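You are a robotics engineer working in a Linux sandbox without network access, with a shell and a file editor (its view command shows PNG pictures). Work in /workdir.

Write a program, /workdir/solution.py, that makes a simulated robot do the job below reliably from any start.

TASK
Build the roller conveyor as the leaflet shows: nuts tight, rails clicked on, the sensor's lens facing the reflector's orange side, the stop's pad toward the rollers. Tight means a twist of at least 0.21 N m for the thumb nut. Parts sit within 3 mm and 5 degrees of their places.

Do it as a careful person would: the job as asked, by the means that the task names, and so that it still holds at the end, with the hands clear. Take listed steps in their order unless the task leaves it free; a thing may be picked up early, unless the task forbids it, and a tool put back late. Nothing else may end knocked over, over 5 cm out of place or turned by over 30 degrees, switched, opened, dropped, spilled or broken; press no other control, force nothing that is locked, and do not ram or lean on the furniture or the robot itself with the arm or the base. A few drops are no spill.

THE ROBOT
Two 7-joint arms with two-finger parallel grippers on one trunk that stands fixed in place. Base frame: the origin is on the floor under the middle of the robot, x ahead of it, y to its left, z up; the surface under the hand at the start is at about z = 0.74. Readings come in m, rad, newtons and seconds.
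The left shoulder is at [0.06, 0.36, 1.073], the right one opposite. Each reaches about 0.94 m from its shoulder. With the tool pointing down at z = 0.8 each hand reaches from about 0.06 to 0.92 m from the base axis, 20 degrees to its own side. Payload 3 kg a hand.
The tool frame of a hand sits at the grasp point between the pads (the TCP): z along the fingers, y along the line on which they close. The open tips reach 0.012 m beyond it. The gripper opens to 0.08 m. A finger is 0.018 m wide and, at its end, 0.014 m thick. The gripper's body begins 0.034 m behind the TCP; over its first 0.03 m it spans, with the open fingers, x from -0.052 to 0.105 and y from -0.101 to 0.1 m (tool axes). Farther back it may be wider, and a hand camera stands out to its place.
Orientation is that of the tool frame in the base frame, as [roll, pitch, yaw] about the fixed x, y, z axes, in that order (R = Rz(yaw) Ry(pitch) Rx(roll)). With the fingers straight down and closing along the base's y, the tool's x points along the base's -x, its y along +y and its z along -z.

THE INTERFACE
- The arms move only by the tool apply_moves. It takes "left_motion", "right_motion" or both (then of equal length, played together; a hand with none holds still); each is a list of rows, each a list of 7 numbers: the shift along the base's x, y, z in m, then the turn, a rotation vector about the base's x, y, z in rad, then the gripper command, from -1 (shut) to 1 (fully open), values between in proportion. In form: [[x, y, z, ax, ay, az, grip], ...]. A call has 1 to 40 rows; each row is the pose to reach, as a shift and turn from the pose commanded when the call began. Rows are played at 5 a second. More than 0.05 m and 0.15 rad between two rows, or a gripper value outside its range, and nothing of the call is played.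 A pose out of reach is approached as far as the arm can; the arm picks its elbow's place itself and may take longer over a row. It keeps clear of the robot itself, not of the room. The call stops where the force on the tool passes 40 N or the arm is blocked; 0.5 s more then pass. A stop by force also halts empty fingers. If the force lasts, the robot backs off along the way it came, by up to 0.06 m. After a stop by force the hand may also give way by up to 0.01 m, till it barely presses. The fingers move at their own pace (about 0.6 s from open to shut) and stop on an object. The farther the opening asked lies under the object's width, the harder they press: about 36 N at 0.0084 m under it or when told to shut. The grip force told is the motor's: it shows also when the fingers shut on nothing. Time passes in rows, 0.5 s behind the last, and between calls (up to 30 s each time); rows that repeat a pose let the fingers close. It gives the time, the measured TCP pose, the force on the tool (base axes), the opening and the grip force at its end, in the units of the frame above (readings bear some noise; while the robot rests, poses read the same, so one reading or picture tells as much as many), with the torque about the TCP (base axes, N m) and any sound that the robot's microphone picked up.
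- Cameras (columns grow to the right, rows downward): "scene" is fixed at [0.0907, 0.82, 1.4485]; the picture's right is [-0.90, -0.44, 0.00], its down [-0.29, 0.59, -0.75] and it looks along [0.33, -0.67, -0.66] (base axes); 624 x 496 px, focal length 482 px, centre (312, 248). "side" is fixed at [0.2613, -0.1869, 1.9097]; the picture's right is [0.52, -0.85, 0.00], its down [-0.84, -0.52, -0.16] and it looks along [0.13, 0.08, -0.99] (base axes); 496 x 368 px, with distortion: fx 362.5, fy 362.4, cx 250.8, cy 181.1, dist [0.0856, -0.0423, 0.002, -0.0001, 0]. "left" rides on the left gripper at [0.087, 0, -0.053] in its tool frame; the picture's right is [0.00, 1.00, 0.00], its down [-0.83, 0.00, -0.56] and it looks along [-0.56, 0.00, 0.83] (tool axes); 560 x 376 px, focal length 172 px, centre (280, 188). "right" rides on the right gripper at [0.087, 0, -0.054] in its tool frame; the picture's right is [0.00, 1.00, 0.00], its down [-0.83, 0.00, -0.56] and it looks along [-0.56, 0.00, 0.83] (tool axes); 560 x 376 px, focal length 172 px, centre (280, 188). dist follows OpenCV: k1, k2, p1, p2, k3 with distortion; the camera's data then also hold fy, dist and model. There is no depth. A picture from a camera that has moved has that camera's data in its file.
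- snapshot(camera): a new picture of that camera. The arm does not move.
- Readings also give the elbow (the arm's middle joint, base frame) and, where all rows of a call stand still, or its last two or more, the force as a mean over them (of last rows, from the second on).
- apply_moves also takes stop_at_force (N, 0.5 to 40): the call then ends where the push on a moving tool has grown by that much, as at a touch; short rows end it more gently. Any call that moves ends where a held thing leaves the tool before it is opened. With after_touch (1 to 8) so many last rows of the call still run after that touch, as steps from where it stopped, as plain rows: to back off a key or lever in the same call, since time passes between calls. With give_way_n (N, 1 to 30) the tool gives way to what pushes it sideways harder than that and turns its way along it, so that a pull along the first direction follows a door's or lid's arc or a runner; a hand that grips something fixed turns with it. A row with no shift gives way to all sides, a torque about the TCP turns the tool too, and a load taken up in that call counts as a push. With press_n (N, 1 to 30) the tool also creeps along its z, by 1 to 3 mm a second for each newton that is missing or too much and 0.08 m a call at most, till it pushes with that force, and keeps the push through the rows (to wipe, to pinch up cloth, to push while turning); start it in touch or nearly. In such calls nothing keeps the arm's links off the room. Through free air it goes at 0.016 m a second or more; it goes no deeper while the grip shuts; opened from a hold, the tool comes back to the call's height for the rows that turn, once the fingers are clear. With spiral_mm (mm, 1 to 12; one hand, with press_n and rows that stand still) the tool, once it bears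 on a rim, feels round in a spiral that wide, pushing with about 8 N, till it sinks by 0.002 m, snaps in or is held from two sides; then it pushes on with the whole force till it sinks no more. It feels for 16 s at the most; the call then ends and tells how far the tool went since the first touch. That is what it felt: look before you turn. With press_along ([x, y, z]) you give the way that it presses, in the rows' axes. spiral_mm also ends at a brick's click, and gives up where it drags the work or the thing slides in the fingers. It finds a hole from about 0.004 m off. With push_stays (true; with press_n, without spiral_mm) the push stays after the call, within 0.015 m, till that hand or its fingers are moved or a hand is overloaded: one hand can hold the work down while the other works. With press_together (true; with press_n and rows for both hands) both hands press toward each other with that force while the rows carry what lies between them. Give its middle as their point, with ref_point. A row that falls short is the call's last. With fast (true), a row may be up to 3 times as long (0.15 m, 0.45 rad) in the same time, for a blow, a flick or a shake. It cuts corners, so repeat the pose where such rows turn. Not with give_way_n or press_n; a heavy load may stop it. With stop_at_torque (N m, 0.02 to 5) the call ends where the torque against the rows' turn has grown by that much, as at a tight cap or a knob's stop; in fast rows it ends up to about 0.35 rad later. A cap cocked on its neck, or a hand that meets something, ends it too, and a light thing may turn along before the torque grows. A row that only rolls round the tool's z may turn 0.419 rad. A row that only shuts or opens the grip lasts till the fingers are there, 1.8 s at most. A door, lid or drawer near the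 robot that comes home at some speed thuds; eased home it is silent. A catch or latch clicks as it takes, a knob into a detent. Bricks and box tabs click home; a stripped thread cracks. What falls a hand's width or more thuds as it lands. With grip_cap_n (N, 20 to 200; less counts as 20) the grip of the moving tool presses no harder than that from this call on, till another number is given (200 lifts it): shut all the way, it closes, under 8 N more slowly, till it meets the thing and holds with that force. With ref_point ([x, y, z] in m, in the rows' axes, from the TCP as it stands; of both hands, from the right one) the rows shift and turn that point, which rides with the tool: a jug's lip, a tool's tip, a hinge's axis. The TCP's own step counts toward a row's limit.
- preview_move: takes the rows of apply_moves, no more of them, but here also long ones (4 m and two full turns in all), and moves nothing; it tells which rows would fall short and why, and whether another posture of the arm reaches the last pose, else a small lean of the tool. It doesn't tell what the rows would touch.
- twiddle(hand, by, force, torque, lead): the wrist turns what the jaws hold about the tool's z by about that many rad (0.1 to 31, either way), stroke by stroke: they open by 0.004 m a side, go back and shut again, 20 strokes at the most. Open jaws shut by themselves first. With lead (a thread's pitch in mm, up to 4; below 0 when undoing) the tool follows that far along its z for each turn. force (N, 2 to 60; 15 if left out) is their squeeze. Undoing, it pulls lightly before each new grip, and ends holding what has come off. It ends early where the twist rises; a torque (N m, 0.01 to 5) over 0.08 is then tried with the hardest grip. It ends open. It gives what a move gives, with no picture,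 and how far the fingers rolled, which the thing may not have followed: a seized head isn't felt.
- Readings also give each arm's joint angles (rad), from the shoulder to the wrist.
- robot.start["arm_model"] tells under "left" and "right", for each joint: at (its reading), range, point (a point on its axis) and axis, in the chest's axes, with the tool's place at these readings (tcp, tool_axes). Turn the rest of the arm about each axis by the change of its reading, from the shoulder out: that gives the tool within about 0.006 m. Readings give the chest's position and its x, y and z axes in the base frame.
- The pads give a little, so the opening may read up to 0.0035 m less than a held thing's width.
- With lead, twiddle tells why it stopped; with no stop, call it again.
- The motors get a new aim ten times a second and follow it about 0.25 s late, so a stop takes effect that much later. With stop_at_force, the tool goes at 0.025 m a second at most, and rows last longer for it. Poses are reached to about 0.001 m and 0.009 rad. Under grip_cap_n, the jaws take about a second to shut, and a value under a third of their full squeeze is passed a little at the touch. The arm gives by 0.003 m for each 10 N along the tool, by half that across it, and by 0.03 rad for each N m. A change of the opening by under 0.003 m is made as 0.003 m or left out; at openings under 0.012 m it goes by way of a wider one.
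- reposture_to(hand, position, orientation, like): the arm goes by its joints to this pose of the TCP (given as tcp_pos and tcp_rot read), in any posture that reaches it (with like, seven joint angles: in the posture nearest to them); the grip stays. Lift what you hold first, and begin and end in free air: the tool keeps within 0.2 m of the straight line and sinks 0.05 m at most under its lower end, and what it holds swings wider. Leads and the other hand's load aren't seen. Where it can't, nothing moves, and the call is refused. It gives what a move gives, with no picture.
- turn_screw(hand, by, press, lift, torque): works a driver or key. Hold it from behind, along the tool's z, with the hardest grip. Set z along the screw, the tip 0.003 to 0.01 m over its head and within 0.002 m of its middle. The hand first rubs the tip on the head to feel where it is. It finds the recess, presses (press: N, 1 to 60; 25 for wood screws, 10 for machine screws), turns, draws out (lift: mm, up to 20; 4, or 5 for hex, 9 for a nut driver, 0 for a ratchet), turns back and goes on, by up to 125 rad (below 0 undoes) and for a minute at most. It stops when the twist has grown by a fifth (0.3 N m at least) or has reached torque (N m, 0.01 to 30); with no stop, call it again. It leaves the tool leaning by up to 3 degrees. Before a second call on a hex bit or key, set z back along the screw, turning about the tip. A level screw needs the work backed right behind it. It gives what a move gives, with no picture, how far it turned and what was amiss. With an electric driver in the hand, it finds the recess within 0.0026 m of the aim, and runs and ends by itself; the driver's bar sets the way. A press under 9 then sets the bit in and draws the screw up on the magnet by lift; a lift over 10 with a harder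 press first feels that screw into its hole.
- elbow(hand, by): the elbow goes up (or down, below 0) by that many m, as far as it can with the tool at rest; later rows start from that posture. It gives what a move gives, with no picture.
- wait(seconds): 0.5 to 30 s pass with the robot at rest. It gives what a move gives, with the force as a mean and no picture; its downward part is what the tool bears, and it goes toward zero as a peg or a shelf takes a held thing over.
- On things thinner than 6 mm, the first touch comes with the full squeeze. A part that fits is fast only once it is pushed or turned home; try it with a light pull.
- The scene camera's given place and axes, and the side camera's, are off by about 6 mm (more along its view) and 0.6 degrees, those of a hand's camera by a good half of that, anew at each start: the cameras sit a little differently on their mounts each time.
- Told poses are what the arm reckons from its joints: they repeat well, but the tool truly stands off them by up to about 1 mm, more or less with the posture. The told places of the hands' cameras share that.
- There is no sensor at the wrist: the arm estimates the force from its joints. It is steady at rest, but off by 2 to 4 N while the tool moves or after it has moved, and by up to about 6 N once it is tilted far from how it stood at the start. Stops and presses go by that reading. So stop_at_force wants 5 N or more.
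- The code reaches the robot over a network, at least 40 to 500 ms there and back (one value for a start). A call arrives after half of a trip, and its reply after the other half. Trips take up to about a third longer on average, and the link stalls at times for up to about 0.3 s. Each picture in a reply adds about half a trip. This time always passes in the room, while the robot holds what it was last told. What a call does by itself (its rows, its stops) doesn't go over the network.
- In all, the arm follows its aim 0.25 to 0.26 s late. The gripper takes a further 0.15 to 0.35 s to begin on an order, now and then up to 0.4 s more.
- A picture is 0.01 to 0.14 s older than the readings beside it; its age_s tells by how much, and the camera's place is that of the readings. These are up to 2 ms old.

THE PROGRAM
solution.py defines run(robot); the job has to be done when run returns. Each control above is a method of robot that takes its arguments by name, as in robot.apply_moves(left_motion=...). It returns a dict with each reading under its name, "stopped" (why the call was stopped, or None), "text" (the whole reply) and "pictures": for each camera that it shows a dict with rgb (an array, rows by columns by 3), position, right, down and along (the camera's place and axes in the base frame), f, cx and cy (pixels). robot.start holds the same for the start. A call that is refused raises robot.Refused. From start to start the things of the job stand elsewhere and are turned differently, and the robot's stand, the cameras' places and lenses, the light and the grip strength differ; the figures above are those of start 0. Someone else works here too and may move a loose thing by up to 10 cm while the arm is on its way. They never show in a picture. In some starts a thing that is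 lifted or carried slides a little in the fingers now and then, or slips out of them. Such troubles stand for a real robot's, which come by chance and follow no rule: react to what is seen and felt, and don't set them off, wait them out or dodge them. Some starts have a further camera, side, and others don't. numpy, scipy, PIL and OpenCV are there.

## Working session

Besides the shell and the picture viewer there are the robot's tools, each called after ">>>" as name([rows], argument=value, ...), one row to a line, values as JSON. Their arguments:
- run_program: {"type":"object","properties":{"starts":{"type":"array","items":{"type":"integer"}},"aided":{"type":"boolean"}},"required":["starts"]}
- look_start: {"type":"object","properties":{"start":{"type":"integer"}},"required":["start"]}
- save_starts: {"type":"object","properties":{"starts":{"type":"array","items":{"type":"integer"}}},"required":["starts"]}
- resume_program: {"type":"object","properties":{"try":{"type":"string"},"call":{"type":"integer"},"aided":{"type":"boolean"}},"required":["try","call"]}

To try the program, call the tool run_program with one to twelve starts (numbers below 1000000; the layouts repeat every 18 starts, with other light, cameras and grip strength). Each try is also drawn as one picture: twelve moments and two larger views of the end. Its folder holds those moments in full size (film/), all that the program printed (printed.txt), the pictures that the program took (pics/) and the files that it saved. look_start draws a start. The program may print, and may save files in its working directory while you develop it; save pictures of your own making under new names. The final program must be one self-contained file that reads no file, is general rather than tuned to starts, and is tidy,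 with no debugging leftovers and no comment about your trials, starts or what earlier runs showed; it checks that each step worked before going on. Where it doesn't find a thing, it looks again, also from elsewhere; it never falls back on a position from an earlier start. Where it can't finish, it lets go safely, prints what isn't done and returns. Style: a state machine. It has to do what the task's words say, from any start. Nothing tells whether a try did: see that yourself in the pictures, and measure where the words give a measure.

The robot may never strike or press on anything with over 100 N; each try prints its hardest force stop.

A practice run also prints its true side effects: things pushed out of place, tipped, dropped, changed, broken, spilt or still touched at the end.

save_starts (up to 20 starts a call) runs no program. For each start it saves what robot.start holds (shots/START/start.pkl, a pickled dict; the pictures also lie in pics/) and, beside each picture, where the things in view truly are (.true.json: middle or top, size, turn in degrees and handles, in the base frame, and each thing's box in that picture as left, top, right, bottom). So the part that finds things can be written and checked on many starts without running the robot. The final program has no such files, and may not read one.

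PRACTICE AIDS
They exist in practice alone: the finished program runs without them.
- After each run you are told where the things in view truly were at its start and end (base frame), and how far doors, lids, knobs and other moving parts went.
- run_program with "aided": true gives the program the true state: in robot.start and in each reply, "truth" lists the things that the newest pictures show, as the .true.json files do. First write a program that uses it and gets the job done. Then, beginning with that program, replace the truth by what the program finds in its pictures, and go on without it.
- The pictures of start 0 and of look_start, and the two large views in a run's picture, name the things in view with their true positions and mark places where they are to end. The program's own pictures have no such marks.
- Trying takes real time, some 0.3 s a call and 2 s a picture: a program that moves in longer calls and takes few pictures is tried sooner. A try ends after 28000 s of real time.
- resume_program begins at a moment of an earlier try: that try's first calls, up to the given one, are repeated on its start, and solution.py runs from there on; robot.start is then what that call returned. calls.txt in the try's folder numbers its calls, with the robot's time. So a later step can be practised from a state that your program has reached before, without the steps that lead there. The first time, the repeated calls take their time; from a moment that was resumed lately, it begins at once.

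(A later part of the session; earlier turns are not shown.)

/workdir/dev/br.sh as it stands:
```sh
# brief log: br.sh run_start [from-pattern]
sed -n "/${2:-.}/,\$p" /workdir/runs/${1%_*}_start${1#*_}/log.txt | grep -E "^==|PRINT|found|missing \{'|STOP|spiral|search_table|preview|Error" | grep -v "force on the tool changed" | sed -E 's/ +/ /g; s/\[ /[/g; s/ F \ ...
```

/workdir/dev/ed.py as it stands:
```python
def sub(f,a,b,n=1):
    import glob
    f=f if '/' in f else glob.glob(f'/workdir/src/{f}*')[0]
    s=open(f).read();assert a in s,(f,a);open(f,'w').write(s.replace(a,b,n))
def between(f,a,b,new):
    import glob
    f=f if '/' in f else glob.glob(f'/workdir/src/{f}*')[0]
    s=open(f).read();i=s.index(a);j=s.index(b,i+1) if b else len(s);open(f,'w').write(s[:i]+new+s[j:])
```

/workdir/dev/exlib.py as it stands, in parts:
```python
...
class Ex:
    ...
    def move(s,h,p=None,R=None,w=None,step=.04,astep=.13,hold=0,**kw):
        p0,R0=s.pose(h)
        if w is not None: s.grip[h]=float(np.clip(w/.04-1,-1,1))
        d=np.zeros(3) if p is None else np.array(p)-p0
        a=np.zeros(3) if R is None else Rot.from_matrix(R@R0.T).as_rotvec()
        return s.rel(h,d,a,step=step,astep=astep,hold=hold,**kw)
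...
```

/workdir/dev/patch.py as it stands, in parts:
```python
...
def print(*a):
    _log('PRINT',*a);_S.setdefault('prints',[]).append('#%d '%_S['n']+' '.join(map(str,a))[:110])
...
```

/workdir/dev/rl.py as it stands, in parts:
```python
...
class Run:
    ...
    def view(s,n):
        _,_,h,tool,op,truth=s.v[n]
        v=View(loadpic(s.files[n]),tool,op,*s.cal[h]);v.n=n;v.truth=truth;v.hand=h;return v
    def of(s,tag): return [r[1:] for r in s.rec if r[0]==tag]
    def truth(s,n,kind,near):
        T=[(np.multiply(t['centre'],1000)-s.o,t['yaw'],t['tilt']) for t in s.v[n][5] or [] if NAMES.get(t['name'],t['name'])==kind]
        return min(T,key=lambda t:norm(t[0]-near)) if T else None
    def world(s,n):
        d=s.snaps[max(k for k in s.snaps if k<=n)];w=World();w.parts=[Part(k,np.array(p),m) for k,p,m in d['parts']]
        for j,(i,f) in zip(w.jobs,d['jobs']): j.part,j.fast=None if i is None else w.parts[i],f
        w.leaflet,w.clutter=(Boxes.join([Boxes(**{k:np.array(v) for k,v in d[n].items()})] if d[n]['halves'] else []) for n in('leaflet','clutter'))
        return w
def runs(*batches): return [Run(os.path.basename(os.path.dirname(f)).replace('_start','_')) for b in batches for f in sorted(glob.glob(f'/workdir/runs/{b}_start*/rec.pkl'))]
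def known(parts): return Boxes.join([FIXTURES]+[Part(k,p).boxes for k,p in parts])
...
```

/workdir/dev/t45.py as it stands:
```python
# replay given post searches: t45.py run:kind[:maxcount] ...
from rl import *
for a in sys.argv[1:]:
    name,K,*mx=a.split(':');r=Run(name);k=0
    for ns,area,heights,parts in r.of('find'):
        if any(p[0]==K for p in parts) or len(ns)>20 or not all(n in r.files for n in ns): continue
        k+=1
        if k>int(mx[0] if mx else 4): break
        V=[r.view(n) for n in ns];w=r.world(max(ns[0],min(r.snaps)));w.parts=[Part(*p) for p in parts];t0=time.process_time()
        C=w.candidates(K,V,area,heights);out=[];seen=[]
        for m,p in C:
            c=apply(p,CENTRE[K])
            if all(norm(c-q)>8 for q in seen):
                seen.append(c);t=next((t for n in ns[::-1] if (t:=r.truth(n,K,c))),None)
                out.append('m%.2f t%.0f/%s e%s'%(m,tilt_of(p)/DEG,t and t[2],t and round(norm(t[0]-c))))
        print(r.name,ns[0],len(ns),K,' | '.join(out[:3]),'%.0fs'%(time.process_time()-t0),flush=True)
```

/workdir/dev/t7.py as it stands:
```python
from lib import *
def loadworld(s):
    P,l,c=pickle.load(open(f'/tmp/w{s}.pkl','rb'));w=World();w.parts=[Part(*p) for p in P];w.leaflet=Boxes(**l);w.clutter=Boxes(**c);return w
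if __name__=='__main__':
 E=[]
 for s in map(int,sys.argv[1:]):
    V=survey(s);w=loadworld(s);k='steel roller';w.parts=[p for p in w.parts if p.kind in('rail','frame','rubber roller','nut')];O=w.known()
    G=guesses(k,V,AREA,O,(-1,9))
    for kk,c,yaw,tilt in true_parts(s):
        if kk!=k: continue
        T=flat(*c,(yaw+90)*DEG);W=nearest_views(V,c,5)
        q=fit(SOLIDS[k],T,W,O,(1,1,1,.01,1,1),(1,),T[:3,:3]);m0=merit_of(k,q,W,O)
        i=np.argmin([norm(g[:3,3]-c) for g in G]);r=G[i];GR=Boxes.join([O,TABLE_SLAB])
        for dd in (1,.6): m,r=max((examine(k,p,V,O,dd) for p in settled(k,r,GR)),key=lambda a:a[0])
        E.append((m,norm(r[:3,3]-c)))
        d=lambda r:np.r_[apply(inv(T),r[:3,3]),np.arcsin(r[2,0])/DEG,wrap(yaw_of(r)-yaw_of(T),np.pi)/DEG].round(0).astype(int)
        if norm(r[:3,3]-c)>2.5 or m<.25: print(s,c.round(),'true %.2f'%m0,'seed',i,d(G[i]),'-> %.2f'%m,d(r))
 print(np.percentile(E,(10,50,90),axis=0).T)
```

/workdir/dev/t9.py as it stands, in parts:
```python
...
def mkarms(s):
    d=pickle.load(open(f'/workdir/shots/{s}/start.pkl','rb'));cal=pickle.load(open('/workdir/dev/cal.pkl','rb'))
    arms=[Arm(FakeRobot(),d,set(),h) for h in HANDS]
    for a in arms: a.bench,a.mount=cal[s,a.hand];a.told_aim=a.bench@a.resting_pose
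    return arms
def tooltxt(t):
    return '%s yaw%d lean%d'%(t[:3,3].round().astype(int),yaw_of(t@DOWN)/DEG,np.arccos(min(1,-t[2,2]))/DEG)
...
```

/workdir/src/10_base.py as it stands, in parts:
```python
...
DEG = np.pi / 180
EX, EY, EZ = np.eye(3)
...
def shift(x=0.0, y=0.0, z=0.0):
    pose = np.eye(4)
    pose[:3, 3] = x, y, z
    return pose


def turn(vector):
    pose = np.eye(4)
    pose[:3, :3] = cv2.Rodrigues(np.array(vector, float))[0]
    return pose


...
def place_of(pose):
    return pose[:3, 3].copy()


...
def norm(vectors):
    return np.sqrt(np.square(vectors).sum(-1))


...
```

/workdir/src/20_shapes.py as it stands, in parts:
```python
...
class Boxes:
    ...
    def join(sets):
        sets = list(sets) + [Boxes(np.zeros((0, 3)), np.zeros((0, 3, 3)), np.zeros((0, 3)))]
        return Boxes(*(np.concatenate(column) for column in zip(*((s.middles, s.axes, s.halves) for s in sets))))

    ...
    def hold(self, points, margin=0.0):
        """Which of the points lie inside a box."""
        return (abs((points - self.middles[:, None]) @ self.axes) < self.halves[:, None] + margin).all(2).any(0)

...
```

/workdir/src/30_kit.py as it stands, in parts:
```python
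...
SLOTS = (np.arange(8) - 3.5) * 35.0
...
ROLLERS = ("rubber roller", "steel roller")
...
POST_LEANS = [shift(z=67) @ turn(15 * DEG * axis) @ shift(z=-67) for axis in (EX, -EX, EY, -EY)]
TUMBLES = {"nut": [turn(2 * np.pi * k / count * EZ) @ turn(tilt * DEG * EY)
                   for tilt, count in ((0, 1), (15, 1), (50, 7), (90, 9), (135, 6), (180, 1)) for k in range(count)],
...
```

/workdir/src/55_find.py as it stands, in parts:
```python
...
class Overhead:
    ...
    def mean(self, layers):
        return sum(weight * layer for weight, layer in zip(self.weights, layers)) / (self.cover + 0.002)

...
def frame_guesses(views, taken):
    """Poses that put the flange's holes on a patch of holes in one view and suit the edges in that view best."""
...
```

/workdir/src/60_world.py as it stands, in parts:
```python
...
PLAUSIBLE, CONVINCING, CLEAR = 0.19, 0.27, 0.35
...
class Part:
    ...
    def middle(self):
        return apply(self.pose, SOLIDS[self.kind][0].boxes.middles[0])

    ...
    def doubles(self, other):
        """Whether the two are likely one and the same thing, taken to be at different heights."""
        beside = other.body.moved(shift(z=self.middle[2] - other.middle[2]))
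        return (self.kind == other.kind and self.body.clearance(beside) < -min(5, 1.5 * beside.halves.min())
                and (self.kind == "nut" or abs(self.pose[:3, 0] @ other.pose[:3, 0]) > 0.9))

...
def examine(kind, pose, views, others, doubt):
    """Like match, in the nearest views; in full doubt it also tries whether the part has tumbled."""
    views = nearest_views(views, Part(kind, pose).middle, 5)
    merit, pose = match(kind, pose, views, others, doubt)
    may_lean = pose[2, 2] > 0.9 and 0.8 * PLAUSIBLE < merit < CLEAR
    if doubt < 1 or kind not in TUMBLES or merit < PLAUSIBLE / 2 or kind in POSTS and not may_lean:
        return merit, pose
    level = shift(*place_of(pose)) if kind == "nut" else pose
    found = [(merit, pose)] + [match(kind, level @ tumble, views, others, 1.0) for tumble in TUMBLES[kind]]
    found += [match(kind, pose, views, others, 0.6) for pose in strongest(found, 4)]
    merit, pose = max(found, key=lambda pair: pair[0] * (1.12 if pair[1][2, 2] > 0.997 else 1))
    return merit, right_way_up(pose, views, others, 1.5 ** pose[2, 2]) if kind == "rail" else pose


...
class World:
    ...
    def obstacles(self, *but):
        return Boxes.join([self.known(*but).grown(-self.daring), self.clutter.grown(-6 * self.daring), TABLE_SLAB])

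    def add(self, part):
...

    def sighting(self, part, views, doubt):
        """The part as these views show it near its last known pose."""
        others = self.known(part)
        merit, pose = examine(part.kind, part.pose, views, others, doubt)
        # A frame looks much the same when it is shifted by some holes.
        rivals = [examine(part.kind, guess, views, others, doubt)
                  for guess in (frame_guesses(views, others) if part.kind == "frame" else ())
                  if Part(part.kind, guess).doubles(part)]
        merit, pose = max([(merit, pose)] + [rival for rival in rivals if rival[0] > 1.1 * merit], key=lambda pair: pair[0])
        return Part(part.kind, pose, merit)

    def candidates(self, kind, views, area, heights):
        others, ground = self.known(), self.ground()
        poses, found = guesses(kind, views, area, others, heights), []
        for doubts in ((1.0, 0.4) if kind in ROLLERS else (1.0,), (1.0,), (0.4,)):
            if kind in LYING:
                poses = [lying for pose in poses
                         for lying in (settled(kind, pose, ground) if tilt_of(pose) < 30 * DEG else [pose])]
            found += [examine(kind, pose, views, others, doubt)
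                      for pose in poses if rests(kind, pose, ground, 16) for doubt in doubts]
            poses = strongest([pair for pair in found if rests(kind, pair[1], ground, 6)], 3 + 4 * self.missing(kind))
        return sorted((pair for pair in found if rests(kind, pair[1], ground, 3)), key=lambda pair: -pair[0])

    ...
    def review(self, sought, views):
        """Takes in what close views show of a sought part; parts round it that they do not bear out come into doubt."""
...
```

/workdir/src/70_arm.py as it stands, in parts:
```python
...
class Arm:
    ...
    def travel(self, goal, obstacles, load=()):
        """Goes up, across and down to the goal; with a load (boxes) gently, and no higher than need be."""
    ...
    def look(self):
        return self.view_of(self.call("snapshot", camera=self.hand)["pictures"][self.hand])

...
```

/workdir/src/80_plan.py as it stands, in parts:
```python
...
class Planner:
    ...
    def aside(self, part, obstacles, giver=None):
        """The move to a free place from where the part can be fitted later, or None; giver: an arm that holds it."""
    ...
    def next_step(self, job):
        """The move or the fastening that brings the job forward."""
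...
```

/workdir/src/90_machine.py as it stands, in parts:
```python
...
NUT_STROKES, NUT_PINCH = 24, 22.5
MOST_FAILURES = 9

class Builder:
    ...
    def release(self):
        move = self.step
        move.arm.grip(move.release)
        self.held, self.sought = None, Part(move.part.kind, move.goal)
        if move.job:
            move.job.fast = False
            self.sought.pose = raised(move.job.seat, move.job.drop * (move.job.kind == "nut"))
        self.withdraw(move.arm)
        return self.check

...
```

```bash
cd /workdir/dev; cat > d.py <<'E'
from ed import *
sub('30','''TUMBLES = {''','''# A roller hangs in its slots, or one of its collars is caught on a slot's mouth.
PERCHES = [shift(3 * end, 0, 9.3 * abs(end)) @ turn(-13 * DEG * end * EY) for end in (0, -1, 1)]
TUMBLES = {''')
between('60','''    def sighting(self''','''    def candidates(''','''    def lookalikes(self, part, views):
        """Poses that are easily confused with the part's: a frame's shifted by some holes, a roller's at its slots."""
        if part.kind == "frame":
            return [pose for pose in frame_guesses(views, self.known(part)) if Part(part.kind, pose).doubles(part)]
        seats = [job.seat for job in self.jobs if job.kind in ROLLERS and part.kind in ROLLERS]
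        return [seat @ perch for seat in seats if norm(place_of(seat) - part.middle) < 16 for perch in PERCHES]

    def sighting(self, part, views, doubt):
        """The part as these views show it near its last known pose."""
        poses, others = [part.pose] + self.lookalikes(part, views), self.known(part)
        own, *rivals = (examine(part.kind, pose, views, others, doubt) for pose in poses)
        merit, pose = max([own] + [rival for rival in rivals if rival[0] > 1.1 * own[0]], key=lambda pair: pair[0])
        return Part(part.kind, pose, merit)

''')
E
python3 d.py; cat > e.py <<'E'
from rl import *
out=[]
for r in runs(*sys.argv[1:]):
    for state,kind,p0,ns,doubt,pose,merit,parts in r.of('sight'):
        if kind not in ROLLERS or not all(n in r.files for n in ns) or abs(p0[0,3])>15 or abs(p0[1,3])>140 or not 20<p0[2,3]<50: continue
        V=[r.view(n) for n in ns];o=known(parts);seat=shift(0,SLOTS[abs(SLOTS-p0[1,3]).argmin()],35)
        t=r.truth(ns[-1],kind,place_of(seat))
        M=[examine(kind,seat@p,V,o,doubt)[0] for p in PERCHES];out.append(M)
        if t and (max(M[1:])>.8*M[0] or norm(t[0]-place_of(seat))>3): print(r.name,ns,state,kind,np.round(M,2),t[0]-place_of(seat),flush=True)
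print(len(out),np.mean(out,0))
E
python3 e.py 027 022 > /tmp/o2 & python3 e.py 028 029; wait; cat /tmp/o2
```

```text
028_32 [252] check steel roller [0.39 0.38 0.31] [-1.   0.5  0.3]
028_32 [282] check steel roller [0.33 0.29 0.29] [1.  0.5 0.3]
028_32 [297] check steel roller [0.34 0.29 0.23] [0.  0.5 0.3]
028_33 [222] check rubber roller [0.46 0.26 0.37] [1.  0.5 0.3]
028_33 [237] check rubber roller [0.46 0.24 0.39] [1.  0.5 0.3]
028_33 [254] check steel roller [0.31 0.32 0.32] [0.  0.5 0.3]
028_33 [269] check steel roller [0.31 0.25 0.33] [0.  0.5 0.3]
028_33 [284] check steel roller [0.36 0.29 0.3 ] [0.  0.5 0.3]
028_33 [300] check steel roller [0.39 0.35 0.34] [0.  0.5 0.3]
028_34 [273] check steel roller [0.34 0.31 0.28] [ 0.  -0.5  0.3]
028_34 [288] check steel roller [0.3  0.29 0.29] [0.  0.5 0.3]
028_34 [303] check steel roller [0.3  0.29 0.24] [0.  0.5 0.3]
028_34 [334] check steel roller [0.36 0.32 0.36] [ 0.  -0.5  0.3]
028_35 [262] check rubber roller [0.42 0.26 0.34] [ 1.  -0.5  0.3]
028_35 [281] check steel roller [0.33 0.37 0.32] [ 0.  -0.5  0.3]
028_35 [296] check steel roller [0.37 0.3  0.32] [ 1.  -0.5  0.3]
028_35 [332] check steel roller [0.29 0.28 0.29] [ 0.  -0.5  0.3]
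028_35 [347] check steel roller [0.3  0.27 0.28] [ 0.  -0.5  0.3]
028_36 [237] check steel roller [0.31 0.33 0.2 ] [0.  0.5 0.3]
028_36 [299] check steel roller [0.27 0.26 0.23] [0.  0.5 0.3]
028_36 [320] check steel roller [0.32 0.36 0.32] [-1.  -0.5  0.3]
028_42 [233] check rubber roller [0.42 0.38 0.31] [0.  0.5 0.3]
028_42 [249] check steel roller [0.28 0.28 0.28] [0.  0.5 0.3]
028_42 [264] check steel roller [0.28 0.3  0.32] [0.  0.5 0.3]
028_42 [280] check steel roller [0.28 0.25 0.27] [0.  0.5 0.3]
028_42 [295] check steel roller [0.39 0.34 0.31] [ 1.  -0.5  0.3]
028_42 [325] check steel roller [0.35 0.23 0.32] [1.  0.5 0.3]
029_54 [220] check steel roller [0.29 0.23 0.29] [-1.   0.5  0.3]
029_54 [235] check steel roller [0.23 0.25 0.28] [-1.   0.5  0.3]
029_54 [272] check steel roller [0.26 0.26 0.28] [0.  0.5 0.3]
029_54 [294] check steel roller [0.3  0.38 0.28] [0.  0.5 0.3]
029_54 [310] check steel roller [0.29 0.26 0.22] [0.  0.5 0.3]
029_54 [325] check steel roller [0.32 0.26 0.31] [1.  0.5 0.3]
029_55 [344] check steel roller [0.33 0.32 0.32] [-1.   0.5  0.3]
029_55 [359] check steel roller [0.27 0.38 0.3 ] [0.  0.5 0.3]
029_55 [374] check steel roller [0.29 0.33 0.16] [0.  0.5 0.3]
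029_55 [390] check steel roller [0.37 0.27 0.31] [-1.   0.5  0.3]
029_55 [424] check steel roller [0.37 0.33 0.32] [ 1.  -0.5  0.3]
029_56 [265] check steel roller [0.33 0.32 0.27] [1.  0.5 0.3]
029_56 [281] check steel roller [0.31 0.26 0.29] [0.  0.5 0.3]
029_56 [296] check steel roller [0.26 0.23 0.28] [0.  0.5 0.3]
029_56 [319] check steel roller [0.28 0.3  0.24] [1.  0.5 0.3]
029_56 [334] check steel roller [0.34 0.3  0.27] [1.  0.5 0.3]
029_56 [349] check steel roller [0.28 0.27 0.38] [0.  0.5 0.3]
029_57 [301] check steel roller [0.23 0.18 0.22] [-1.  -0.5  0.3]
029_57 [322] check steel roller [0.22 0.26 0.2 ] [ 0.  -0.5  0.3]
029_57 [343] check steel roller [0.13 0.09 0.28] [ 3.  -0.5  9.3]
029_57 [346, 348, 350] search steel roller [0.18 0.11 0.37] [ 3.  -0.5  9.3]
029_57 [361, 363] approach steel roller [0.17 0.14 0.24] [ 3.  -0.5  9.3]
029_57 [366, 368, 370] search steel roller [0.18 0.09 0.37] [ 3.  -0.5  9.3]
029_57 [453] check steel roller [0.22 0.23 0.28] [ 1.  -0.5  0.3]
029_57 [476] check steel roller [0.33 0.23 0.29] [ 0.  -0.5  0.3]
029_57 [491] check steel roller [0.38 0.31 0.25] [ 0.  -0.5  0.3]
029_58 [269] check rubber roller [0.39 0.37 0.28] [0.  0.5 0.3]
029_58 [307] check steel roller [0.4  0.33 0.3 ] [-1.   0.5  0.3]
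029_58 [322] check steel roller [0.31 0.14 0.29] [1.  0.5 0.3]
029_58 [337] check steel roller [0.38 0.38 0.36] [0.  0.5 0.3]
029_58 [352] check steel roller [0.34 0.35 0.31] [ 0.  -0.5  0.3]
029_61 [331] check steel roller [0.37 0.35 0.32] [0.  0.5 0.3]
029_61 [347] check steel roller [0.36 0.31 0.31] [-1.  -0.5  0.3]
029_61 [362] check steel roller [0.31 0.33 0.27] [0.  0.5 0.3]
029_61 [377] check steel roller [0.32 0.27 0.3 ] [0.  0.5 0.3]
029_61 [392] check steel roller [0.28 0.17 0.25] [0.  0.5 0.3]
029_61 [407] check steel roller [0.38 0.34 0.17] [0.  0.5 0.3]
109 [0.34 0.26 0.26]
027_30 [237] check rubber roller [0.44 0.27 0.37] [1.  0.5 0.3]
027_30 [252] check steel roller [0.35 0.31 0.26] [1.  0.5 0.3]
027_30 [282] check steel roller [0.3  0.32 0.3 ] [ 0.  -0.5  0.3]
027_30 [298] check steel roller [0.34 0.37 0.27] [ 0.  -0.5  0.3]
027_30 [313] check steel roller [0.41 0.38 0.31] [-1.  -0.5  0.3]
027_31 [269] check steel roller [0.31 0.31 0.32] [1.  0.5 0.3]
027_31 [284] check steel roller [0.37 0.23 0.36] [1.  0.5 0.3]
027_31 [300] check steel roller [0.34 0.27 0.28] [0.  0.5 0.3]
027_31 [337] check steel roller [0.38 0.37 0.36] [0.  0.5 0.3]
027_39 [273] check rubber roller [0.39 0.33 0.26] [-1.  -0.5  0.3]
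027_39 [289] check steel roller [0.34 0.29 0.33] [ 0.  -0.5  0.3]
027_39 [307] check steel roller [0.37 0.23 0.31] [ 0.  -0.5  0.3]
027_39 [362] check steel roller [0.31 0.31 0.28] [ 0.  -0.5  0.3]
027_46 [279] check steel roller [0.3  0.22 0.28] [0.  0.5 0.3]
027_46 [294] check steel roller [0.29 0.24 0.26] [-1.   0.5  0.3]
027_46 [309] check steel roller [0.29 0.24 0.22] [0.  0.5 0.3]
027_46 [324] check steel roller [0.32 0.29 0.29] [0.  0.5 0.3]
027_46 [341] check steel roller [0.31 0.23 0.25] [1.  0.5 0.3]
027_46 [356] check steel roller [0.37 0.13 0.35] [1.  0.5 0.3]
027_47 [220] check rubber roller [0.44 0.37 0.28] [0.  0.5 0.3]
027_47 [268] check steel roller [0.3  0.3  0.19] [-1.   0.5  0.3]
027_47 [299] check steel roller [0.39 0.29 0.31] [-1.  -0.5  0.3]
027_47 [335] check steel roller [0.26 0.26 0.1 ] [1.  0.5 0.3]
022_19 [322] check steel roller [0.3  0.28 0.12] [0.  0.5 0.3]
022_19 [338] check steel roller [0.4  0.25 0.35] [0.  0.5 0.3]
022_19 [353] check steel roller [0.33 0.27 0.34] [ 0.  -0.5  0.3]
022_19 [368] check steel roller [0.32 0.28 0.31] [1.  0.5 0.3]
022_19 [385] check steel roller [0.27 0.23 0.14] [ 0.  -0.5  0.3]
022_24 [303] check steel roller [0.35 0.29 0.3 ] [1.  0.5 0.3]
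022_24 [355] check steel roller [0.36 0.36 0.3 ] [-1.  -0.5  0.3]
022_24 [371] check steel roller [0.39 0.29 0.32] [ 0.  -0.5  0.3]
022_24 [386] check steel roller [0.37 0.22 0.3 ] [ 0.  -0.5  0.3]
022_25 [222] check rubber roller [0.26 0.54 0.32] [-3.   0.5  9.3]
022_25 [224, 226, 228] search rubber roller [0.25 0.54 0.18] [-3.   0.5  9.3]
022_25 [231, 233] approach rubber roller [0.27 0.49 0.24] [-3.   0.5  9.3]
022_25 [274] check steel roller [0.3  0.33 0.27] [0.  0.5 0.3]
022_25 [306] check steel roller [0.31 0.27 0.34] [0.  0.5 0.3]
022_25 [321] check steel roller [0.31 0.3  0.25] [ 1.  -0.5  0.3]
022_25 [351] check steel roller [0.28 0.28 0.25] [ 1.  -0.5  0.3]
022_26 [218] check steel roller [0.31 0.26 0.2 ] [-1.   0.5  0.3]
022_26 [233] check steel roller [0.32 0.29 0.16] [0.  0.5 0.3]
022_26 [249] check steel roller [0.39 0.33 0.33] [0.  0.5 0.3]
022_26 [269] check steel roller [0.38 0.33 0.25] [-1.   0.5  0.3]
022_27 [210, 212] approach rubber roller [0.36 0.3  0.21] [ 0.  -0.5  0.3]
022_27 [254] check steel roller [0.31 0.29 0.25] [ 1.  -0.5  0.3]
022_27 [269] check steel roller [0.32 0.23 0.26] [0.  0.5 0.3]
022_27 [285] check steel roller [0.26 0.2  0.27] [1.  0.5 0.3]
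022_27 [420] check steel roller [0.19 0.18 0.18] [ 0.  -0.5  0.3]
022_28 [249] check steel roller [0.32 0.28 0.24] [ 0.  -0.5  0.3]
022_28 [264] check steel roller [0.37 0.3  0.28] [0.  0.5 0.3]
022_28 [279] check steel roller [0.29 0.29 0.25] [0.  0.5 0.3]
022_28 [294] check steel roller [0.36 0.3  0.21] [-1.   0.5  0.3]
022_28 [325] check steel roller [0.37 0.28 0.3 ] [1.  0.5 0.3]
111 [0.35 0.25 0.24]
```

```bash
cd /workdir/dev; cat > d.py <<'E'
from ed import *
sub('90','''        move = self.step
        seen = self.world.sighting(self.sought, [move.arm.look()], 0.4)
''','''        move, arm = self.step, self.step.arm
        views = [arm.look()]
        if move.job and move.job.kind in ROLLERS:
            # Whether both ends have dropped into their slots shows only from aside.
            arm.travel(shift(y=55 * arm.side) @ arm.aim, self.world.obstacles())
            views.append(arm.look())
        seen = self.world.sighting(self.sought, views, 0.4)
''')
sub('60','rival[0] > 1.1 * own[0]]','rival[0] > 1.15 * own[0]]')
sub('90','MOST_FAILURES = 9','MOST_FAILURES = 12')
E
python3 d.py; cat > e.py <<'E'
from rl import *
for name,ns,kind,y in (('029_57',(346,348,350),'steel roller',52.5),('022_25',(224,226,228),'rubber roller',-17.5)):
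    r=Run(name);w=r.world(ns[0]);V=[r.view(n) for n in ns]
    w.review(Part(kind,shift(0,y,35)),V)
    print([(p.kind,p.middle.round(),round(p.merit,2)) for p in w.loose if p.kind==kind],w.doubts)
    pickle.dump(1,open('/tmp/x','wb'))
E
python3 e.py; cat t34.py
```

```text
[('steel roller', array([ -25., -288.,    3.]), 0.41), ('steel roller', array([ 160., -159.,   -0.]), 0.39), ('steel roller', array([-207., -413.,   -3.]), 0.35), ('steel roller', array([ 4., 52., 44.]), np.float64(0.37))] []
[('rubber roller', array([ 105., -505.,   -3.]), 0.58), ('rubber roller', array([ -3., -17.,  44.]), np.float64(0.54))] []
from rl import *
r=Run(sys.argv[1]);n0=int(sys.argv[2]);K=sys.argv[3]
for ns,area,heights,parts in r.of('find'):
    if ns[0]!=n0: continue
    V=[r.view(n) for n in ns];w=r.world(ns[0]);w.parts=[Part(*p) for p in parts]
    o=w.known();ground=Boxes.join([o,TABLE_SLAB]);print(np.array(area).ravel(),'leaflet',w.leaflet.corners()[0][[0,2]].round().ravel())
    for q in guesses(K,V,area,o,heights)[:6]:
        for p in settled(K,q,ground) if K in LYING else [q]:
            m,e=examine(K,p,V,o,1.);print(place_of(q),place_of(p),rests(K,p,ground,16),'%.2f'%m,place_of(e),'h%.0f'%(heading_of(e)/DEG),rests(K,e,ground,3),'%.1f'%Part(K,e).body.clearance(o))
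    save([[v.rgb[:,90:470] for v in V[:3]]])
```

```bash
cd /workdir/dev; cat t38.py; head -30 t9.py
```

```text
from t9 import *
from rl import Run
r=Run(sys.argv[1]);w=r.world(int(sys.argv[2]));arms=mkarms(r.start%18);P=Planner(w,arms)
for it in range(4):
    t=time.time()
    try: st=P.next_step(next(j for j in w.jobs if not j.done))
    except StepFailed as e: print(e,'%.0fs'%(time.time()-t));continue
    if isinstance(st,Nudge): print('NUDGE',st.on_top,st.arm.hand,tooltxt(st.pick),st.way,st.cost,'%.0fs'%(time.time()-t));break
    print(st.part.kind,'fit' if st.job else 'ASIDE',st.arm.hand,tooltxt(st.pick),st.opening,st.hold.rough,'->',tooltxt(st.goal@st.hold.tool),'cost %.1f'%st.cost,'%.0fs'%(time.time()-t));break
from t7 import *
class FakeRobot:
    class Refused(Exception): pass
    def preview_move(self,**k): return {'text':'every row is in reach'}
def mkarms(s):
    d=pickle.load(open(f'/workdir/shots/{s}/start.pkl','rb'));cal=pickle.load(open('/workdir/dev/cal.pkl','rb'))
    arms=[Arm(FakeRobot(),d,set(),h) for h in HANDS]
    for a in arms: a.bench,a.mount=cal[s,a.hand];a.told_aim=a.bench@a.resting_pose
    return arms
def tooltxt(t):
    return '%s yaw%d lean%d'%(t[:3,3].round().astype(int),yaw_of(t@DOWN)/DEG,np.arccos(min(1,-t[2,2]))/DEG)
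if __name__=='__main__':
  V='-v' in sys.argv
  for s in map(int,[a for a in sys.argv[1:] if a!='-v']):
    w=loadworld(s);arms=mkarms(s);P=Planner(w,arms);out=[];t0=time.time()
    for it in range(45):
        job=next((j for j in w.jobs if not j.done),None)
        if not job: break
        if job.kind=='rail' and job.part: job.fast=True;continue
        t=time.time()
        try: st=P.next_step(job)
        except StepFailed as e:
            out.append('FAIL '+str(e));
            if job.part: job.fast=True
            else:
                p=next(p for p in w.loose if p.kind==job.kind);w.forget(p);w.add(Part(job.kind,job.seat))
            continue
        P.busy=st.arm
        if isinstance(st,Fastening):
            job.fast=True;out.append('%sS%.1f'%(st.arm.hand[0].upper(),st.cost))
```

```bash
cd /workdir/dev; cat > e.py <<'E'
from t9 import *
from rl import Run
for name,ns,kind,y in (('029_57',(346,348,350),'steel roller',52.5),('022_25',(224,226,228),'rubber roller',-17.5)):
    r=Run(name);w=r.world(ns[0]);V=[r.view(n) for n in ns]
    w.review(Part(kind,shift(0,y,35)),V)
    for extra in (0,1):
      if extra:
        for yy in (y-35,y+35):
            if not any(norm(p.middle-(0,yy,35))<5 for p in w.parts): w.add(Part('steel roller',shift(0,yy,35)))
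      arms=mkarms(r.start%18);P=Planner(w,arms)
      for it in range(4):
        t=time.time()
        try: st=P.next_step(next(j for j in w.jobs if not j.done))
        except StepFailed as e: print(e,'%.0fs'%(time.time()-t));continue
        print(st.part.kind,'fit' if st.job else 'ASIDE',st.arm.hand,tooltxt(st.pick),st.opening,st.hold.rough,'->',tooltxt(st.goal@st.hold.tool),'cost %.1f'%st.cost,'%.0fs'%(time.time()-t));break
E
python3 e.py; sh br.sh 029_56 | awk '/^#[0-9]+ /{n=substr($1,2)+0} n>=40 && n<200' | head -40
```

```text
steel roller fit left [ 2 50 51] yaw1 lean22 34 False -> [ 0 51 56] yaw0 lean10 cost 1.8 2s
steel roller fit left [31 52 59] yaw0 lean3 29 False -> [29 52 59] yaw0 lean14 cost 4.3 4s
rubber roller fit left [ -2 -17  49] yaw0 lean10 34 False -> [  0 -18  54] yaw0 lean0 cost 0.7 1s
rubber roller fit left [-30 -17  59] yaw0 lean3 29 False -> [-29 -18  59] yaw0 lean14 cost 4.6 8s
#64 steel roller ASIDE left [32 22 16] y-58 t0.6 34 -> [-165 170 4.3] y-90 t0.0 32 cost 0.9 1s
#81 steel roller ASIDE left [-59 -85 27] y-169 t0.1 80 -> [-210 170 14] y180 t0.0 80 cost 2.6 3s
#96 frame fit left [-15 230 19] y-8.3 t0.9 18 -> [45 -0. 32] y-90 t0.0 16 cost 0.2 5s
PRINT carry: GYM drop
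 #107 STOP stopped in row 5 (left hand): the force on the tool passed its limit at 40 N (the readings heard None [36 111 83] y-81 t1.0
PRINT carry: the left arm was stopped: stopped in row 5 (left hand): the force on the tool passed its limit at 40 N (the readings are f
#121 frame fit right [-3.4 136 31] y100 t0.7 18 -> [45 0. 32] y90 t0.0 16 cost 0.5 0s
#137 frame fit left [-9.6 423 19] y-17 t0.8 18 -> [-45 -0. 32] y-90 t0.0 16 cost 0.5 2s
PRINT carry: GYM drop
PRINT set_down: the left arm falls short
 #154 STOP stopped in row 2 (left hand): the force on the tool passed its limit at 40 N (the readings heard None [-14 348 39] y-0.1 t1.
 found frame m0.46 [-60 347 -13 ] y-0.0 t0.8 terr[0.7 -0.2 -0. ] yaw0.0 tilt0
#175 frame fit left [-95 347 19] y-0.1 t0.8 18 -> [-45 35 32] y-90 t0.0 16 cost 1.5 2s
#190 nut fit left [-176 74 3.9] y-90 t1.0 41 -> [88 0. 26] y-0.0 t0.0 39 cost 0.1 2s
== #204 t454 far nut Fastening left [88 0. 25] y0.0 t0.0 0.0
```

```bash
cd /workdir/dev; sed -n '/== #96 /,/== #175/p' ../runs/029_start56/log.txt | cut -c1-230
```

```text
== #96 t198 far frame | frame fit left [-15.8 230.3  19.1] y-8.3 t0.9 18 -> [45. -0. 32.] y-90.0 t0.0 16 cost 0.2 5s
   sight frame [99, 101] m0.51 [-15.5 230.9 -13.5] y171.7 t1.0 d [ 0.2  0.1 -0.6  0.1 -0.1 -0. ] terr[ 0.4 -0.3 -0.4] yaw172.0 tilt0
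   feel #103 left -0.5 err [-0.3 -0.3 -0.5 -0.  -0.3 -0.1] F [0.5, -0.5, 1.2] w18.1
   grip w3.8 g 38.6
PRINT carry: GYM drop
 > recover #106
 > put_back #106
   #107 STOP stopped in row 5 (left hand): the force on the tool passed its limit at 40 N (the readings heard None F [-7.4, 0.0, 9.2] [ 36.1 111.8  83.6] y-81.4 t1.0
PRINT carry: the left arm was stopped: stopped in row 5 (left hand): the force on the tool passed its limit at 40 N (the readings are from after the stop); the commanded pose is now the measured one
 > recover #107
 > put_down #107
   #108 STOP stopped in row 3 (left hand): the force on the tool changed by as much as was asked; the c heard None F [-1.4, -0.7, -1.0] [ 36.8 112.2  81.6] y-81.8 t1.0
   feel #108 left 61.2 err [ 0.7  0.4 61.2  0.1  0.  -0.4] F [-1.4, -0.7, -1.0] w0.0
   feel #109 left -1.4 err [ 0.6 -0.4  1.4 -0.  -0.3 -0.8] F [-1.9, -0.5, -0.4] w0.0
 > search #109
   sight frame [111, 113, 115] m0.46 [ -3.1 137.   -0.5] y100.5 t0.7 d [-48.1 137.   -0.5   0.2  -0.7  10.5] terr[ 0.7 -0.1 -0.5] yaw101.0 tilt0
   missing {} 11s
   sight frame [117, 119, 121] m0.51 [ -3.  136.5  -0.4] y100.5 t0.7 d [ 0.1 -0.5  0.2 -0.1 -0.   0. ] terr[ 0.7 -0.6 -0.3] yaw101.0 tilt0
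   sight frame [117, 119, 121] m0.51 [ -3.  136.5  -0.3] y100.5 t0.6 d [-39.3  24.5 -50.3   0.   -1.7   2.4] terr[ 0.7 -0.6 -0.3] yaw101.0 tilt0
   missing {} 12s
.. choose #121 [-0.1  0.7  0.4  1.7 -0.3  0.9  0.4] [-0.2 -0.7 -0.2  2.8 -0.2  1.1 -0.3]
== #121 t258 far frame | frame fit right [ -3.4 136.8  31.5] y100.5 t0.7 18 -> [45.  0. 32.] y90.0 t0.0 16 cost 0.5 0s
   sight frame [125, 127] m0.50 [ -3.  136.6  -0.8] y100.6 t0.9 d [ 0.1 -0.4 -0.3  0.1 -0.1  0. ] terr[ 0.7 -0.6 -0.7] yaw101.0 tilt0
   feel #129 left -0.4 err [ 0.1 -0.3 -0.4  0.1  0.2 -0.1] F [0.7, -1.4, 1.0] w18.4
   grip w3.8 g 39.2
   align #132 held d [ 0.2  0.3 -0.1  0.5 -0.1 -0.1] drift [-0.1 -0.1 -0.1  0.1  0.   0. ] prior terr[ 0.7  0.2 -0.9] yaw90.0 tilt0 post terr[ 0.3  0.1 -0.5] 
   #134 STOP stopped in row 8 (right hand): the force on the tool changed by as much as was asked; the  heard None F [-2.4, -3.2, -0.3] [45.4 -0.2 31.2] y90.0 t0.2
   feel #134 left 3.6 err [-0.1 -0.2  3.6  0.  -0.4  0.1] F [-2.4, -3.2, -0.3] w3.8
   sight frame [137] m0.53 [45.7  0.3 -1. ] y90.0 t1.0 d [ 0.7  0.3 -1.   0.4 -0.9  0. ] terr[-0.2 -0.8 -0.8] yaw90.0 tilt0
.. choose #137 [-0.6 -0.7  0.1  2.8  0.1  1.1 -0.5] [ 0.4  0.8  0.2  1.6 -0.2  0.8 -0.9]
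== #137 t302 near frame | frame fit left [ -9.6 423.9  19.4] y-17.3 t0.8 18 -> [-45.  -0.  32.] y-90.0 t0.0 16 cost 0.5 2s
   sight frame [141, 143] m0.52 [ -9.6 423.5 -13.6] y-17.2 t1.1 d [ 0.1 -0.1 -1.  -0.3 -0.2  0.1] terr[ 0.3 -0.4 -0.5] yaw-17.0 tilt0
   feel #145 left 0.6 err [ 0.1 -0.4  0.6  0.  -0.1  0.1] F [-1.5, -0.5, 0.5] w18.1
   grip w3.8 g 39.1
PRINT carry: GYM drop
 > recover #148
 > put_back #148
   align #150 held d [-1.9 -0.5  0.1 -0.6 -1.7 -0.1] drift [0. 0. 0. 0. 0. 0.] prior terr[46.   0.5 29.1] yaw0.0 tilt1 post terr[47.2 -0.3 28.6] 
PRINT set_down: the left arm falls short
 > recover #153
 > put_down #153
   #154 STOP stopped in row 2 (left hand): the force on the tool passed its limit at 40 N (the readings heard None F [-0.5, -0.6, -1.6] [-14.1 348.8  39.7] y-0.1 t1.8
   feel #154 left 19.5 err [-0.3  0.3 19.5  0.   0.1  0.1] F [-0.5, -0.6, -1.6] w3.8
   feel #156 left 0.5 err [-0.1  0.3 -0.5  0.   0.1  0.1] F [-0.4, -0.2, -1.6] w11.6
 > search #156
   sight rubber roller [158, 160, 162] m0.40 [ -94.  -183.9    9.1] y164.4 t0.2 d [-0.4 -0.2 -0.   0.   0.1  1. ] terr[-1.  -0.9 -1.2] yaw-106.0 tilt4
   sight nut [158, 160, 162] m0.52 [-176.1   74.    -3.8] y-0.0 t1.0 d [ 0.2 -0.2  0.3 -0.1  0.2 -0. ] terr[-0.1 -0.  -0.1] yaw49.0 tilt0
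   sight steel roller [158, 160, 162] m0.30 [-165.   170.1   -3. ] y92.4 t0.4 d [-1.1  0.  -0.2 -0.5 -0.   2.3] terr[ 2.   0.1 -0.3] yaw-176.0 tilt4
   sight frame [158, 160, 162] m0.09 [-47.3  -0.   -4.1] y-90.0 t1.6 d [-2.3 -0.  -4.1  0.1  1.6  0. ] terr[-147.1   -1.1   -3.7] yaw90.0 tilt0
   found frame m0.46 [-60.3 347.1 -13. ] y-0.0 t0.8 terr[ 0.7 -0.2 -0. ] yaw0.0 tilt0
   missing {} 12s
   sight frame [164, 166, 168] m0.48 [-60.3 347.2 -12.8] y-0.1 t0.9 d [-0.1  0.1  0.2 -0.1  0.1 -0.1] terr[ 0.6 -0.   0.2] yaw0.0 tilt0
   sight frame [164, 166, 168] m0.48 [-60.3 347.2 -12.8] y-0.1 t0.7 d [-46.7  -0.8 -19.8  -0.7  -0.1  -0.1] terr[ 0.6 -0.   0.2] yaw0.0 tilt0
   missing {} 9s
   sight steel roller [170, 172, 174] m0.22 [-165.1  170.5   -2.8] y90.9 t0.1 d [-1.2  0.3  0.1 -0.  -0.   0.8] terr[ 1.9  0.5 -0.1] yaw-176.0 tilt4
   sight frame [170, 172, 174] m0.46 [-60.3 347.1 -12.6] y-0.1 t0.8 d [-0.  -0.   0.3 -0.   0.1 -0.1] terr[ 0.6 -0.2  0.4] yaw0.0 tilt0
   missing {} 11s
.. choose #174 [-0.3  0.3  0.2  2.3 -0.1  0.7 -0. ] [-0.3 -0.7 -0.1  2.8 -0.1  1.1 -0.4]
== #175 t387 near frame | frame fit left [-95.3 347.5  19.4] y-0.1 t0.8 18 -> [-45.  35.  32.] y-90.0 t0.0 16 cost 1.5 2s
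```

```bash
cd /workdir/dev; sed -n '/== #5[5-9][0-9] .*stop/,/== #69/p' ../runs/029_start58/log.txt | grep -v '^\.\. ch' | cut -c1-175 | head -48; echo; sed -n '/== #604/,/== #64/p' ../runs/029_start54/log.txt | grep -v '^\.\. ch'| cut -c1-175 | head -16
```

```text
== #579 t1052 stop | stop fit right [-163.9 -103.    50.6] y63.1 t0.3 67 -> [  -0.  -172.    57.1] y90.0 t0.0 65 cost 0.5 0s
   sight stop [583, 585] m0.45 [-164.  -102.5   -7.3] y63.0 t0.2 d [ 0.2  0.5 -0.8  0.1 -0.1 -0.1] terr[ 0.6  0.2 -0.6] yaw-117.0 tilt0
   feel #587 left 0.1 err [ 0.2 -0.1  0.1 -0.2 -0.1 -0.1] F [-0.3, -1.4, -1.6] w66.8
   grip w53.6 g 34.7
PRINT carry: GYM drop
 > recover #590
   feel #591 left 0.2 err [-0.1  0.  -0.2  0.  -0.2  0.2] F [-2.4, -0.2, -2.4] w0.0
 > search #591
   sight stop [593, 595, 597] m0.04 [   7.6 -175.9   38.5] y85.4 t0.2 d [ 8.2 -3.6 -4.1 -0.2  0.1 -4.8] terr[14.8 -2.8 27.2] yaw-90.0 tilt14
   found stop m0.36 [ -11.2 -174.    12.9] y90.1 t2.3 terr[-5.6 -0.9  1.6] yaw-90.0 tilt14
   missing {} 6s
== #598 t1079 stop | stop fit right [ -13.5 -173.9   70. ] y90.1 t2.3 67 -> [  -0.  -172.    57.1] y90.0 t0.0 65 cost 0.1 0s
   sight stop [600, 602] m0.27 [ -10.  -173.8   11.5] y97.8 t2.4 d [ 1.2  0.2 -1.4 -0.3 -0.1  7.7] terr[-4.9 -0.8  0.1] yaw-90.0 tilt14
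PRINT approach: the stop is not where it was
 > recover #602
   feel #603 left -0.2 err [-0.   0.2  0.2 -0.   0.2 -0.3] F [1.4, 0.0, -3.2] w66.8
 > search #603
   sight stop [605, 607, 609] m0.32 [  -7.9 -173.4   11.4] y90.4 t3.9 d [ 3.3  0.6 -1.5  0.2 -1.5  0.4] terr[-3.3 -0.5  0.1] yaw-90.0 tilt14
   missing {'stop': 1} 6s
 > search_table #609
   missing {'stop': 1} 7s
   missing {'stop': 1} 12s
 > search_table #638
   missing {'stop': 1} 0s
   found stop m0.24 [  -9.9 -172.3   10.8] y78.8 t2.0 terr[-3.3 -0.1 -0.5] yaw-90.0 tilt14
   missing {} 9s
   sight stop [669, 671, 673] m0.35 [  -7.8 -172.1   11.7] y90.0 t4.2 d [ 2.   0.2  0.9 -0.5 -2.6 11.1] terr[-3.3  0.1  0.4] yaw-90.0 tilt14
   missing {} 0s
== #674 t1205 stop | stop fit right [ -11.8 -170.5   68.7] y-0.0 t4.2 35 -> [  -0.  -169.1   57.1] y-0.0 t0.0 33 cost 0.7 0s
   sight stop [676, 678] m0.52 [  -8.  -172.2   12. ] y90.1 t4.4 d [-0.2 -0.1  0.3 -0.  -0.1  0.1] terr[-3.5 -0.   0.7] yaw-90.0 tilt14
   feel #680 left -0.1 err [-0.   0.3 -0.1 -0.2 -0.2  0.1] F [0.4, -1.8, -1.2] w35.2
   grip w21.6 g 35.1
   align #683 held d [ 0.5  0.2  1.1 -0.  -0.6 -0.1] drift [-0.1  0.1  0.3 -0.1  0.  -0.1] prior terr[-2.9 -0.4  1.5] yaw-90.0 tilt9 post terr[-3.6 -0.4  0.1] 
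   #685 STOP stopped in row 4 (right hand): the force on the tool changed by as much as was asked; the  heard None F [-0.5, -0.6, -1.6] [   0.6 -168.8   78.5] y-0.3 t0.5
   feel #685 left 23.8 err [-0.5  0.2 23.8 -0.3 -0.3 -0.2] F [-0.5, -0.6, -1.6] w21.6
   #686 STOP stopped in row 4 (right hand): the held thing left the tool; the commanded pose is now the heard None F [-0.2, 0.4, -2.4] [   1.7 -168.4   98.7] y-0.3 t0.6
PRINT carry: the right arm was stopped: stopped in row 4 (right hand): the held thing left the tool; the commanded pose is now the measured one
 > recover #686
   feel #687 left 0.2 err [-0.4  0.  -0.2  0.   0.1 -0. ] F [-1.2, -0.2, -0.3] w0.0
 > search #687
   sight stop [689, 691, 693] m0.01 [  -2.8 -174.3   37.3] y89.9 t0.3 d [-3.4 -3.2 -3.  -0.3 -0.1  0.1] terr[ 3.1 -2.2 45. ] yaw-94.0 tilt90
   found stop m0.59 [  28.  -174.4   26.6] y85.8 t89.7 terr[-0.7 -0.2 -0.4] yaw-94.0 tilt90
   missing {} 4s
== #694 t1227 stop | stop ASIDE right [ -26.7 -168.1   44. ] y176.3 t0.6 35 -> [ -24.5 -445.    30.8] y0.0 t0.0 33 cost 2.6 0s

== #604 t1151 stop | stop fit left [ 75.5 351.4  21.3] y-88.8 t58.0 35 -> [   4.5 -169.1   62.9] y180.0 t30.0 33 cost 7.8 0s
   sight stop [606, 608] m0.58 [ 77.6 413.6  13.8] y-178.4 t89.5 d [ 0.  -0.5 -0.8  1.5 -0.1 -0. ] terr[ 0.1 -0.4 -0.2] yaw1.0 tilt90
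   feel #610 left 3.1 err [ 1.6 -1.   3.2 -0.3 -0.3  0. ] F [-0.2, -0.3, -1.2] w35.2
PRINT grasp: the fingers met something at the stop
 > recover #610
   feel #611 left 0.1 err [-0.1 -0.  -0.1 -0.2  0.1  0. ] F [-0.4, -1.2, 0.1] w35.2
 > search #611
   sight stop [613, 615, 617] m0.55 [ 77.7 413.8  13.9] y-179.2 t89.6 d [ 0.1  0.2  0.1  0.1  0.6 -0.1] terr[ 0.1 -0.2 -0.1] yaw1.0 tilt90
   missing {} 0s
== #619 t1173 stop | stop fit left [ 75.4 350.9  18.8] y-89.3 t59.6 35 -> [   4.5 -169.1   62.9] y180.0 t30.0 33 cost 10.7 0s
   sight stop [621, 623] m0.58 [ 77.5 413.7  13.7] y-178.7 t89.3 d [-0.2 -0.1 -0.2 -0.3 -0.5  0.1] terr[-0.1 -0.3 -0.2] yaw1.0 tilt90
   feel #625 left 0.5 err [ 0.  -0.1  0.5 -0.1  0.1 -0.2] F [0.6, -1.5, 0.3] w35.0
   grip w21.5 g 34.7
   align #628 held d [ 0.6 -0.4 -1.   0.1  0.1 -0.1] drift [ 0.  -0.1  0.2 -0.  -0.   0. ] prior terr[-0.9 -1.   0.2] yaw-90.0 tilt1 post terr[ 0.1 -0.6  0.6] 
   feel #630 left 3.9 err [ 0.5 -0.5  3.9  0.2  0.2 -0.2] F [-0.6, 0.2, 6.7] w21.5
   sight stop [633] m0.60 [   0.4 -172.3    0.6] y89.9 t0.1 d [ 0.4 -0.3  0.6  0.   0.1 -0.1] terr[ 0.5 -0.3  0.3] yaw-90.0 tilt0
```

```bash
cd /workdir/dev; cat > d.py <<'E'
from ed import *
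sub('60','pose[2, 2] > 0.9 and 0.8 * PLAUSIBLE < merit < CLEAR','pose[2, 2] > 0.9 and merit > 0.8 * PLAUSIBLE')
E
python3 d.py; python3 t45.py 029_58:stop:6; cat all.sh; cat t5.py
```

```text
029_58 593 3 stop m0.64 t14/14 e0 | m0.14 t86/14 e25 | m0.13 t71/14 e29 7s
029_58 605 3 stop m0.65 t14/14 e1 | m0.16 t103/14 e27 | m0.13 t84/14 e22 7s
029_58 611 7 stop m0.57 t14/14 e1 | m0.13 t88/14 e28 | m0.11 t90/14 e15 8s
029_58 611 14 stop m0.57 t14/14 e1 | m0.13 t77/14 e21 | m0.11 t90/14 e23 11s
029_58 640 7 stop  1s
029_58 640 14 stop m0.53 t14/14 e0 | m0.18 t70/14 e14 | m0.12 t96/14 e18 11s
f=$1; shift
python3 $f 0 1 2 3 4 5 6 7 8 >/tmp/o1 2>&1 & python3 $f 9 10 11 12 13 14 15 16 17 >/tmp/o2 2>&1; wait; cat /tmp/o1 /tmp/o2
from lib import *
CENTRE={'frame':(0,-27.5,26),'sensor':(2.5,0,42),'reflector':(0,0,42),'stop':(3,0,35)}
def err(kind,q,T):
    c=apply(q,CENTRE.get(kind,(0,0,0)));return min([norm(c-k[1]) for k in T if k[0]==kind])
if __name__=='__main__':
  for s in map(int,sys.argv[1:]):
    V=survey(s);t=time.time();T=true_parts(s);w=World();w.leaflet=find_leaflet(V);out=[]
    for kind in STOCK:
        out.append('|'+kind[:3]);extra=[]
        for m,q in w.candidates(kind,V,AREA,(-1,9)):
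            p=Part(kind,q)
            if p.body.clearance(w.known())<-3: continue
            e=err(kind,q,T)
            if w.missing(kind): w.parts.append(p);out.append('%d'%(m*100)+('' if e<1.5 or kind=='rail' and e>25 else '(%.1f)'%e))
            else: out.append('/%d'%(m*100)+('*' if e<5 else ''));break
        if w.missing(kind): out.append('MISSING')
    w.clutter=find_clutter(V,w.known().grown(12))
    print(s,'%.0fs'%(time.time()-t),*out,'clutter',len(w.clutter.halves))
    pickle.dump(([(p.kind,p.pose) for p in w.parts],w.leaflet.__dict__,w.clutter.__dict__),open(f'/tmp/w{s}.pkl','wb'))
```

```bash
cd /workdir/dev; (sh all.sh t5.py > /tmp/t5.out 2>&1 &) ; sleep 5; cd ..; awk 'length>120{print FILENAME":"FNR": "$0}' src/*.py; python3 - <<'E'
import re,glob,collections,ast
s=''.join(open(f).read() for f in sorted(glob.glob('/workdir/src/*.py')))
c=collections.Counter(re.findall(r'[A-Za-z_]\w*',s));t=ast.parse(s);names=set()
for n in ast.walk(t):
    if isinstance(n,(ast.FunctionDef,ast.ClassDef)): names.add(n.name)
    elif isinstance(n,ast.Name) and isinstance(n.ctx,ast.Store): names.add(n.id)
    elif isinstance(n,ast.Attribute) and isinstance(n.ctx,ast.Store): names.add(n.attr)
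    elif isinstance(n,ast.alias): names.add(n.asname or n.name)
print([n for n in names if c[n]<2])
E
```

```text
src/55_find.py:68:     return [pose for k, pose in enumerate(poses) if all(norm(marks[k] - earlier).max() > apart for earlier in marks[:k])]
src/55_find.py:215:     return boxes_of(Block(*zip(strip.min(0) - 3, strip.max(0) + 3), (TABLE, TABLE + CLUTTER_HEIGHT)) for strip in strips)
src/60_world.py:233:         self.find_missing(views, area, ALL_HEIGHTS, {part.kind for part in self.loose} & {*ROLLERS}, [seen] * bool(possible))
src/80_plan.py:195:         return 0.5 * (arm is not self.busy) + 0.05 * abs(arm.twist(tool) - arm.twist(arm.aim)) + self.wariness(arm, tool)
src/80_plan.py:276:         free = (place for place in HOLDER_SOCKETS if Block(30, 30, (0, 90)).boxes.moved(shift(*place)).clearance(others) > 0)
src/80_plan.py:290:         shunned += [other.middle for other in self.world.loose if other is not part and (tall or other.kind not in LYING)]
src/80_plan.py:307:         """Poses in the air between the arms, in which one hand holds a long part and the other can take it crosswise."""
src/80_plan.py:309:         return [flat(x + 410, y, ALOFT, yaw) @ turn(np.pi / 4 * EX) @ roll for yaw in (0, np.pi) for roll in QUARTER_TURNS]
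src/80_plan.py:348:             for arm, (tip, on_top), yaw, pitch in itertools.product(self.arms, touches, range(0, 360, 45), (0, -20, 20)):
src/80_plan.py:350:                 cost = 4 * on_top + leaning(tool) - worth / 5 + self.effort(arm, tool) + self.nudges[tuple(np.sign(way))]
src/80_plan.py:364:         return next((move for move in moves if suits_hand_over(move, giver)), None) or self.aside(part, obstacles, giver)
['__getitem__']
```

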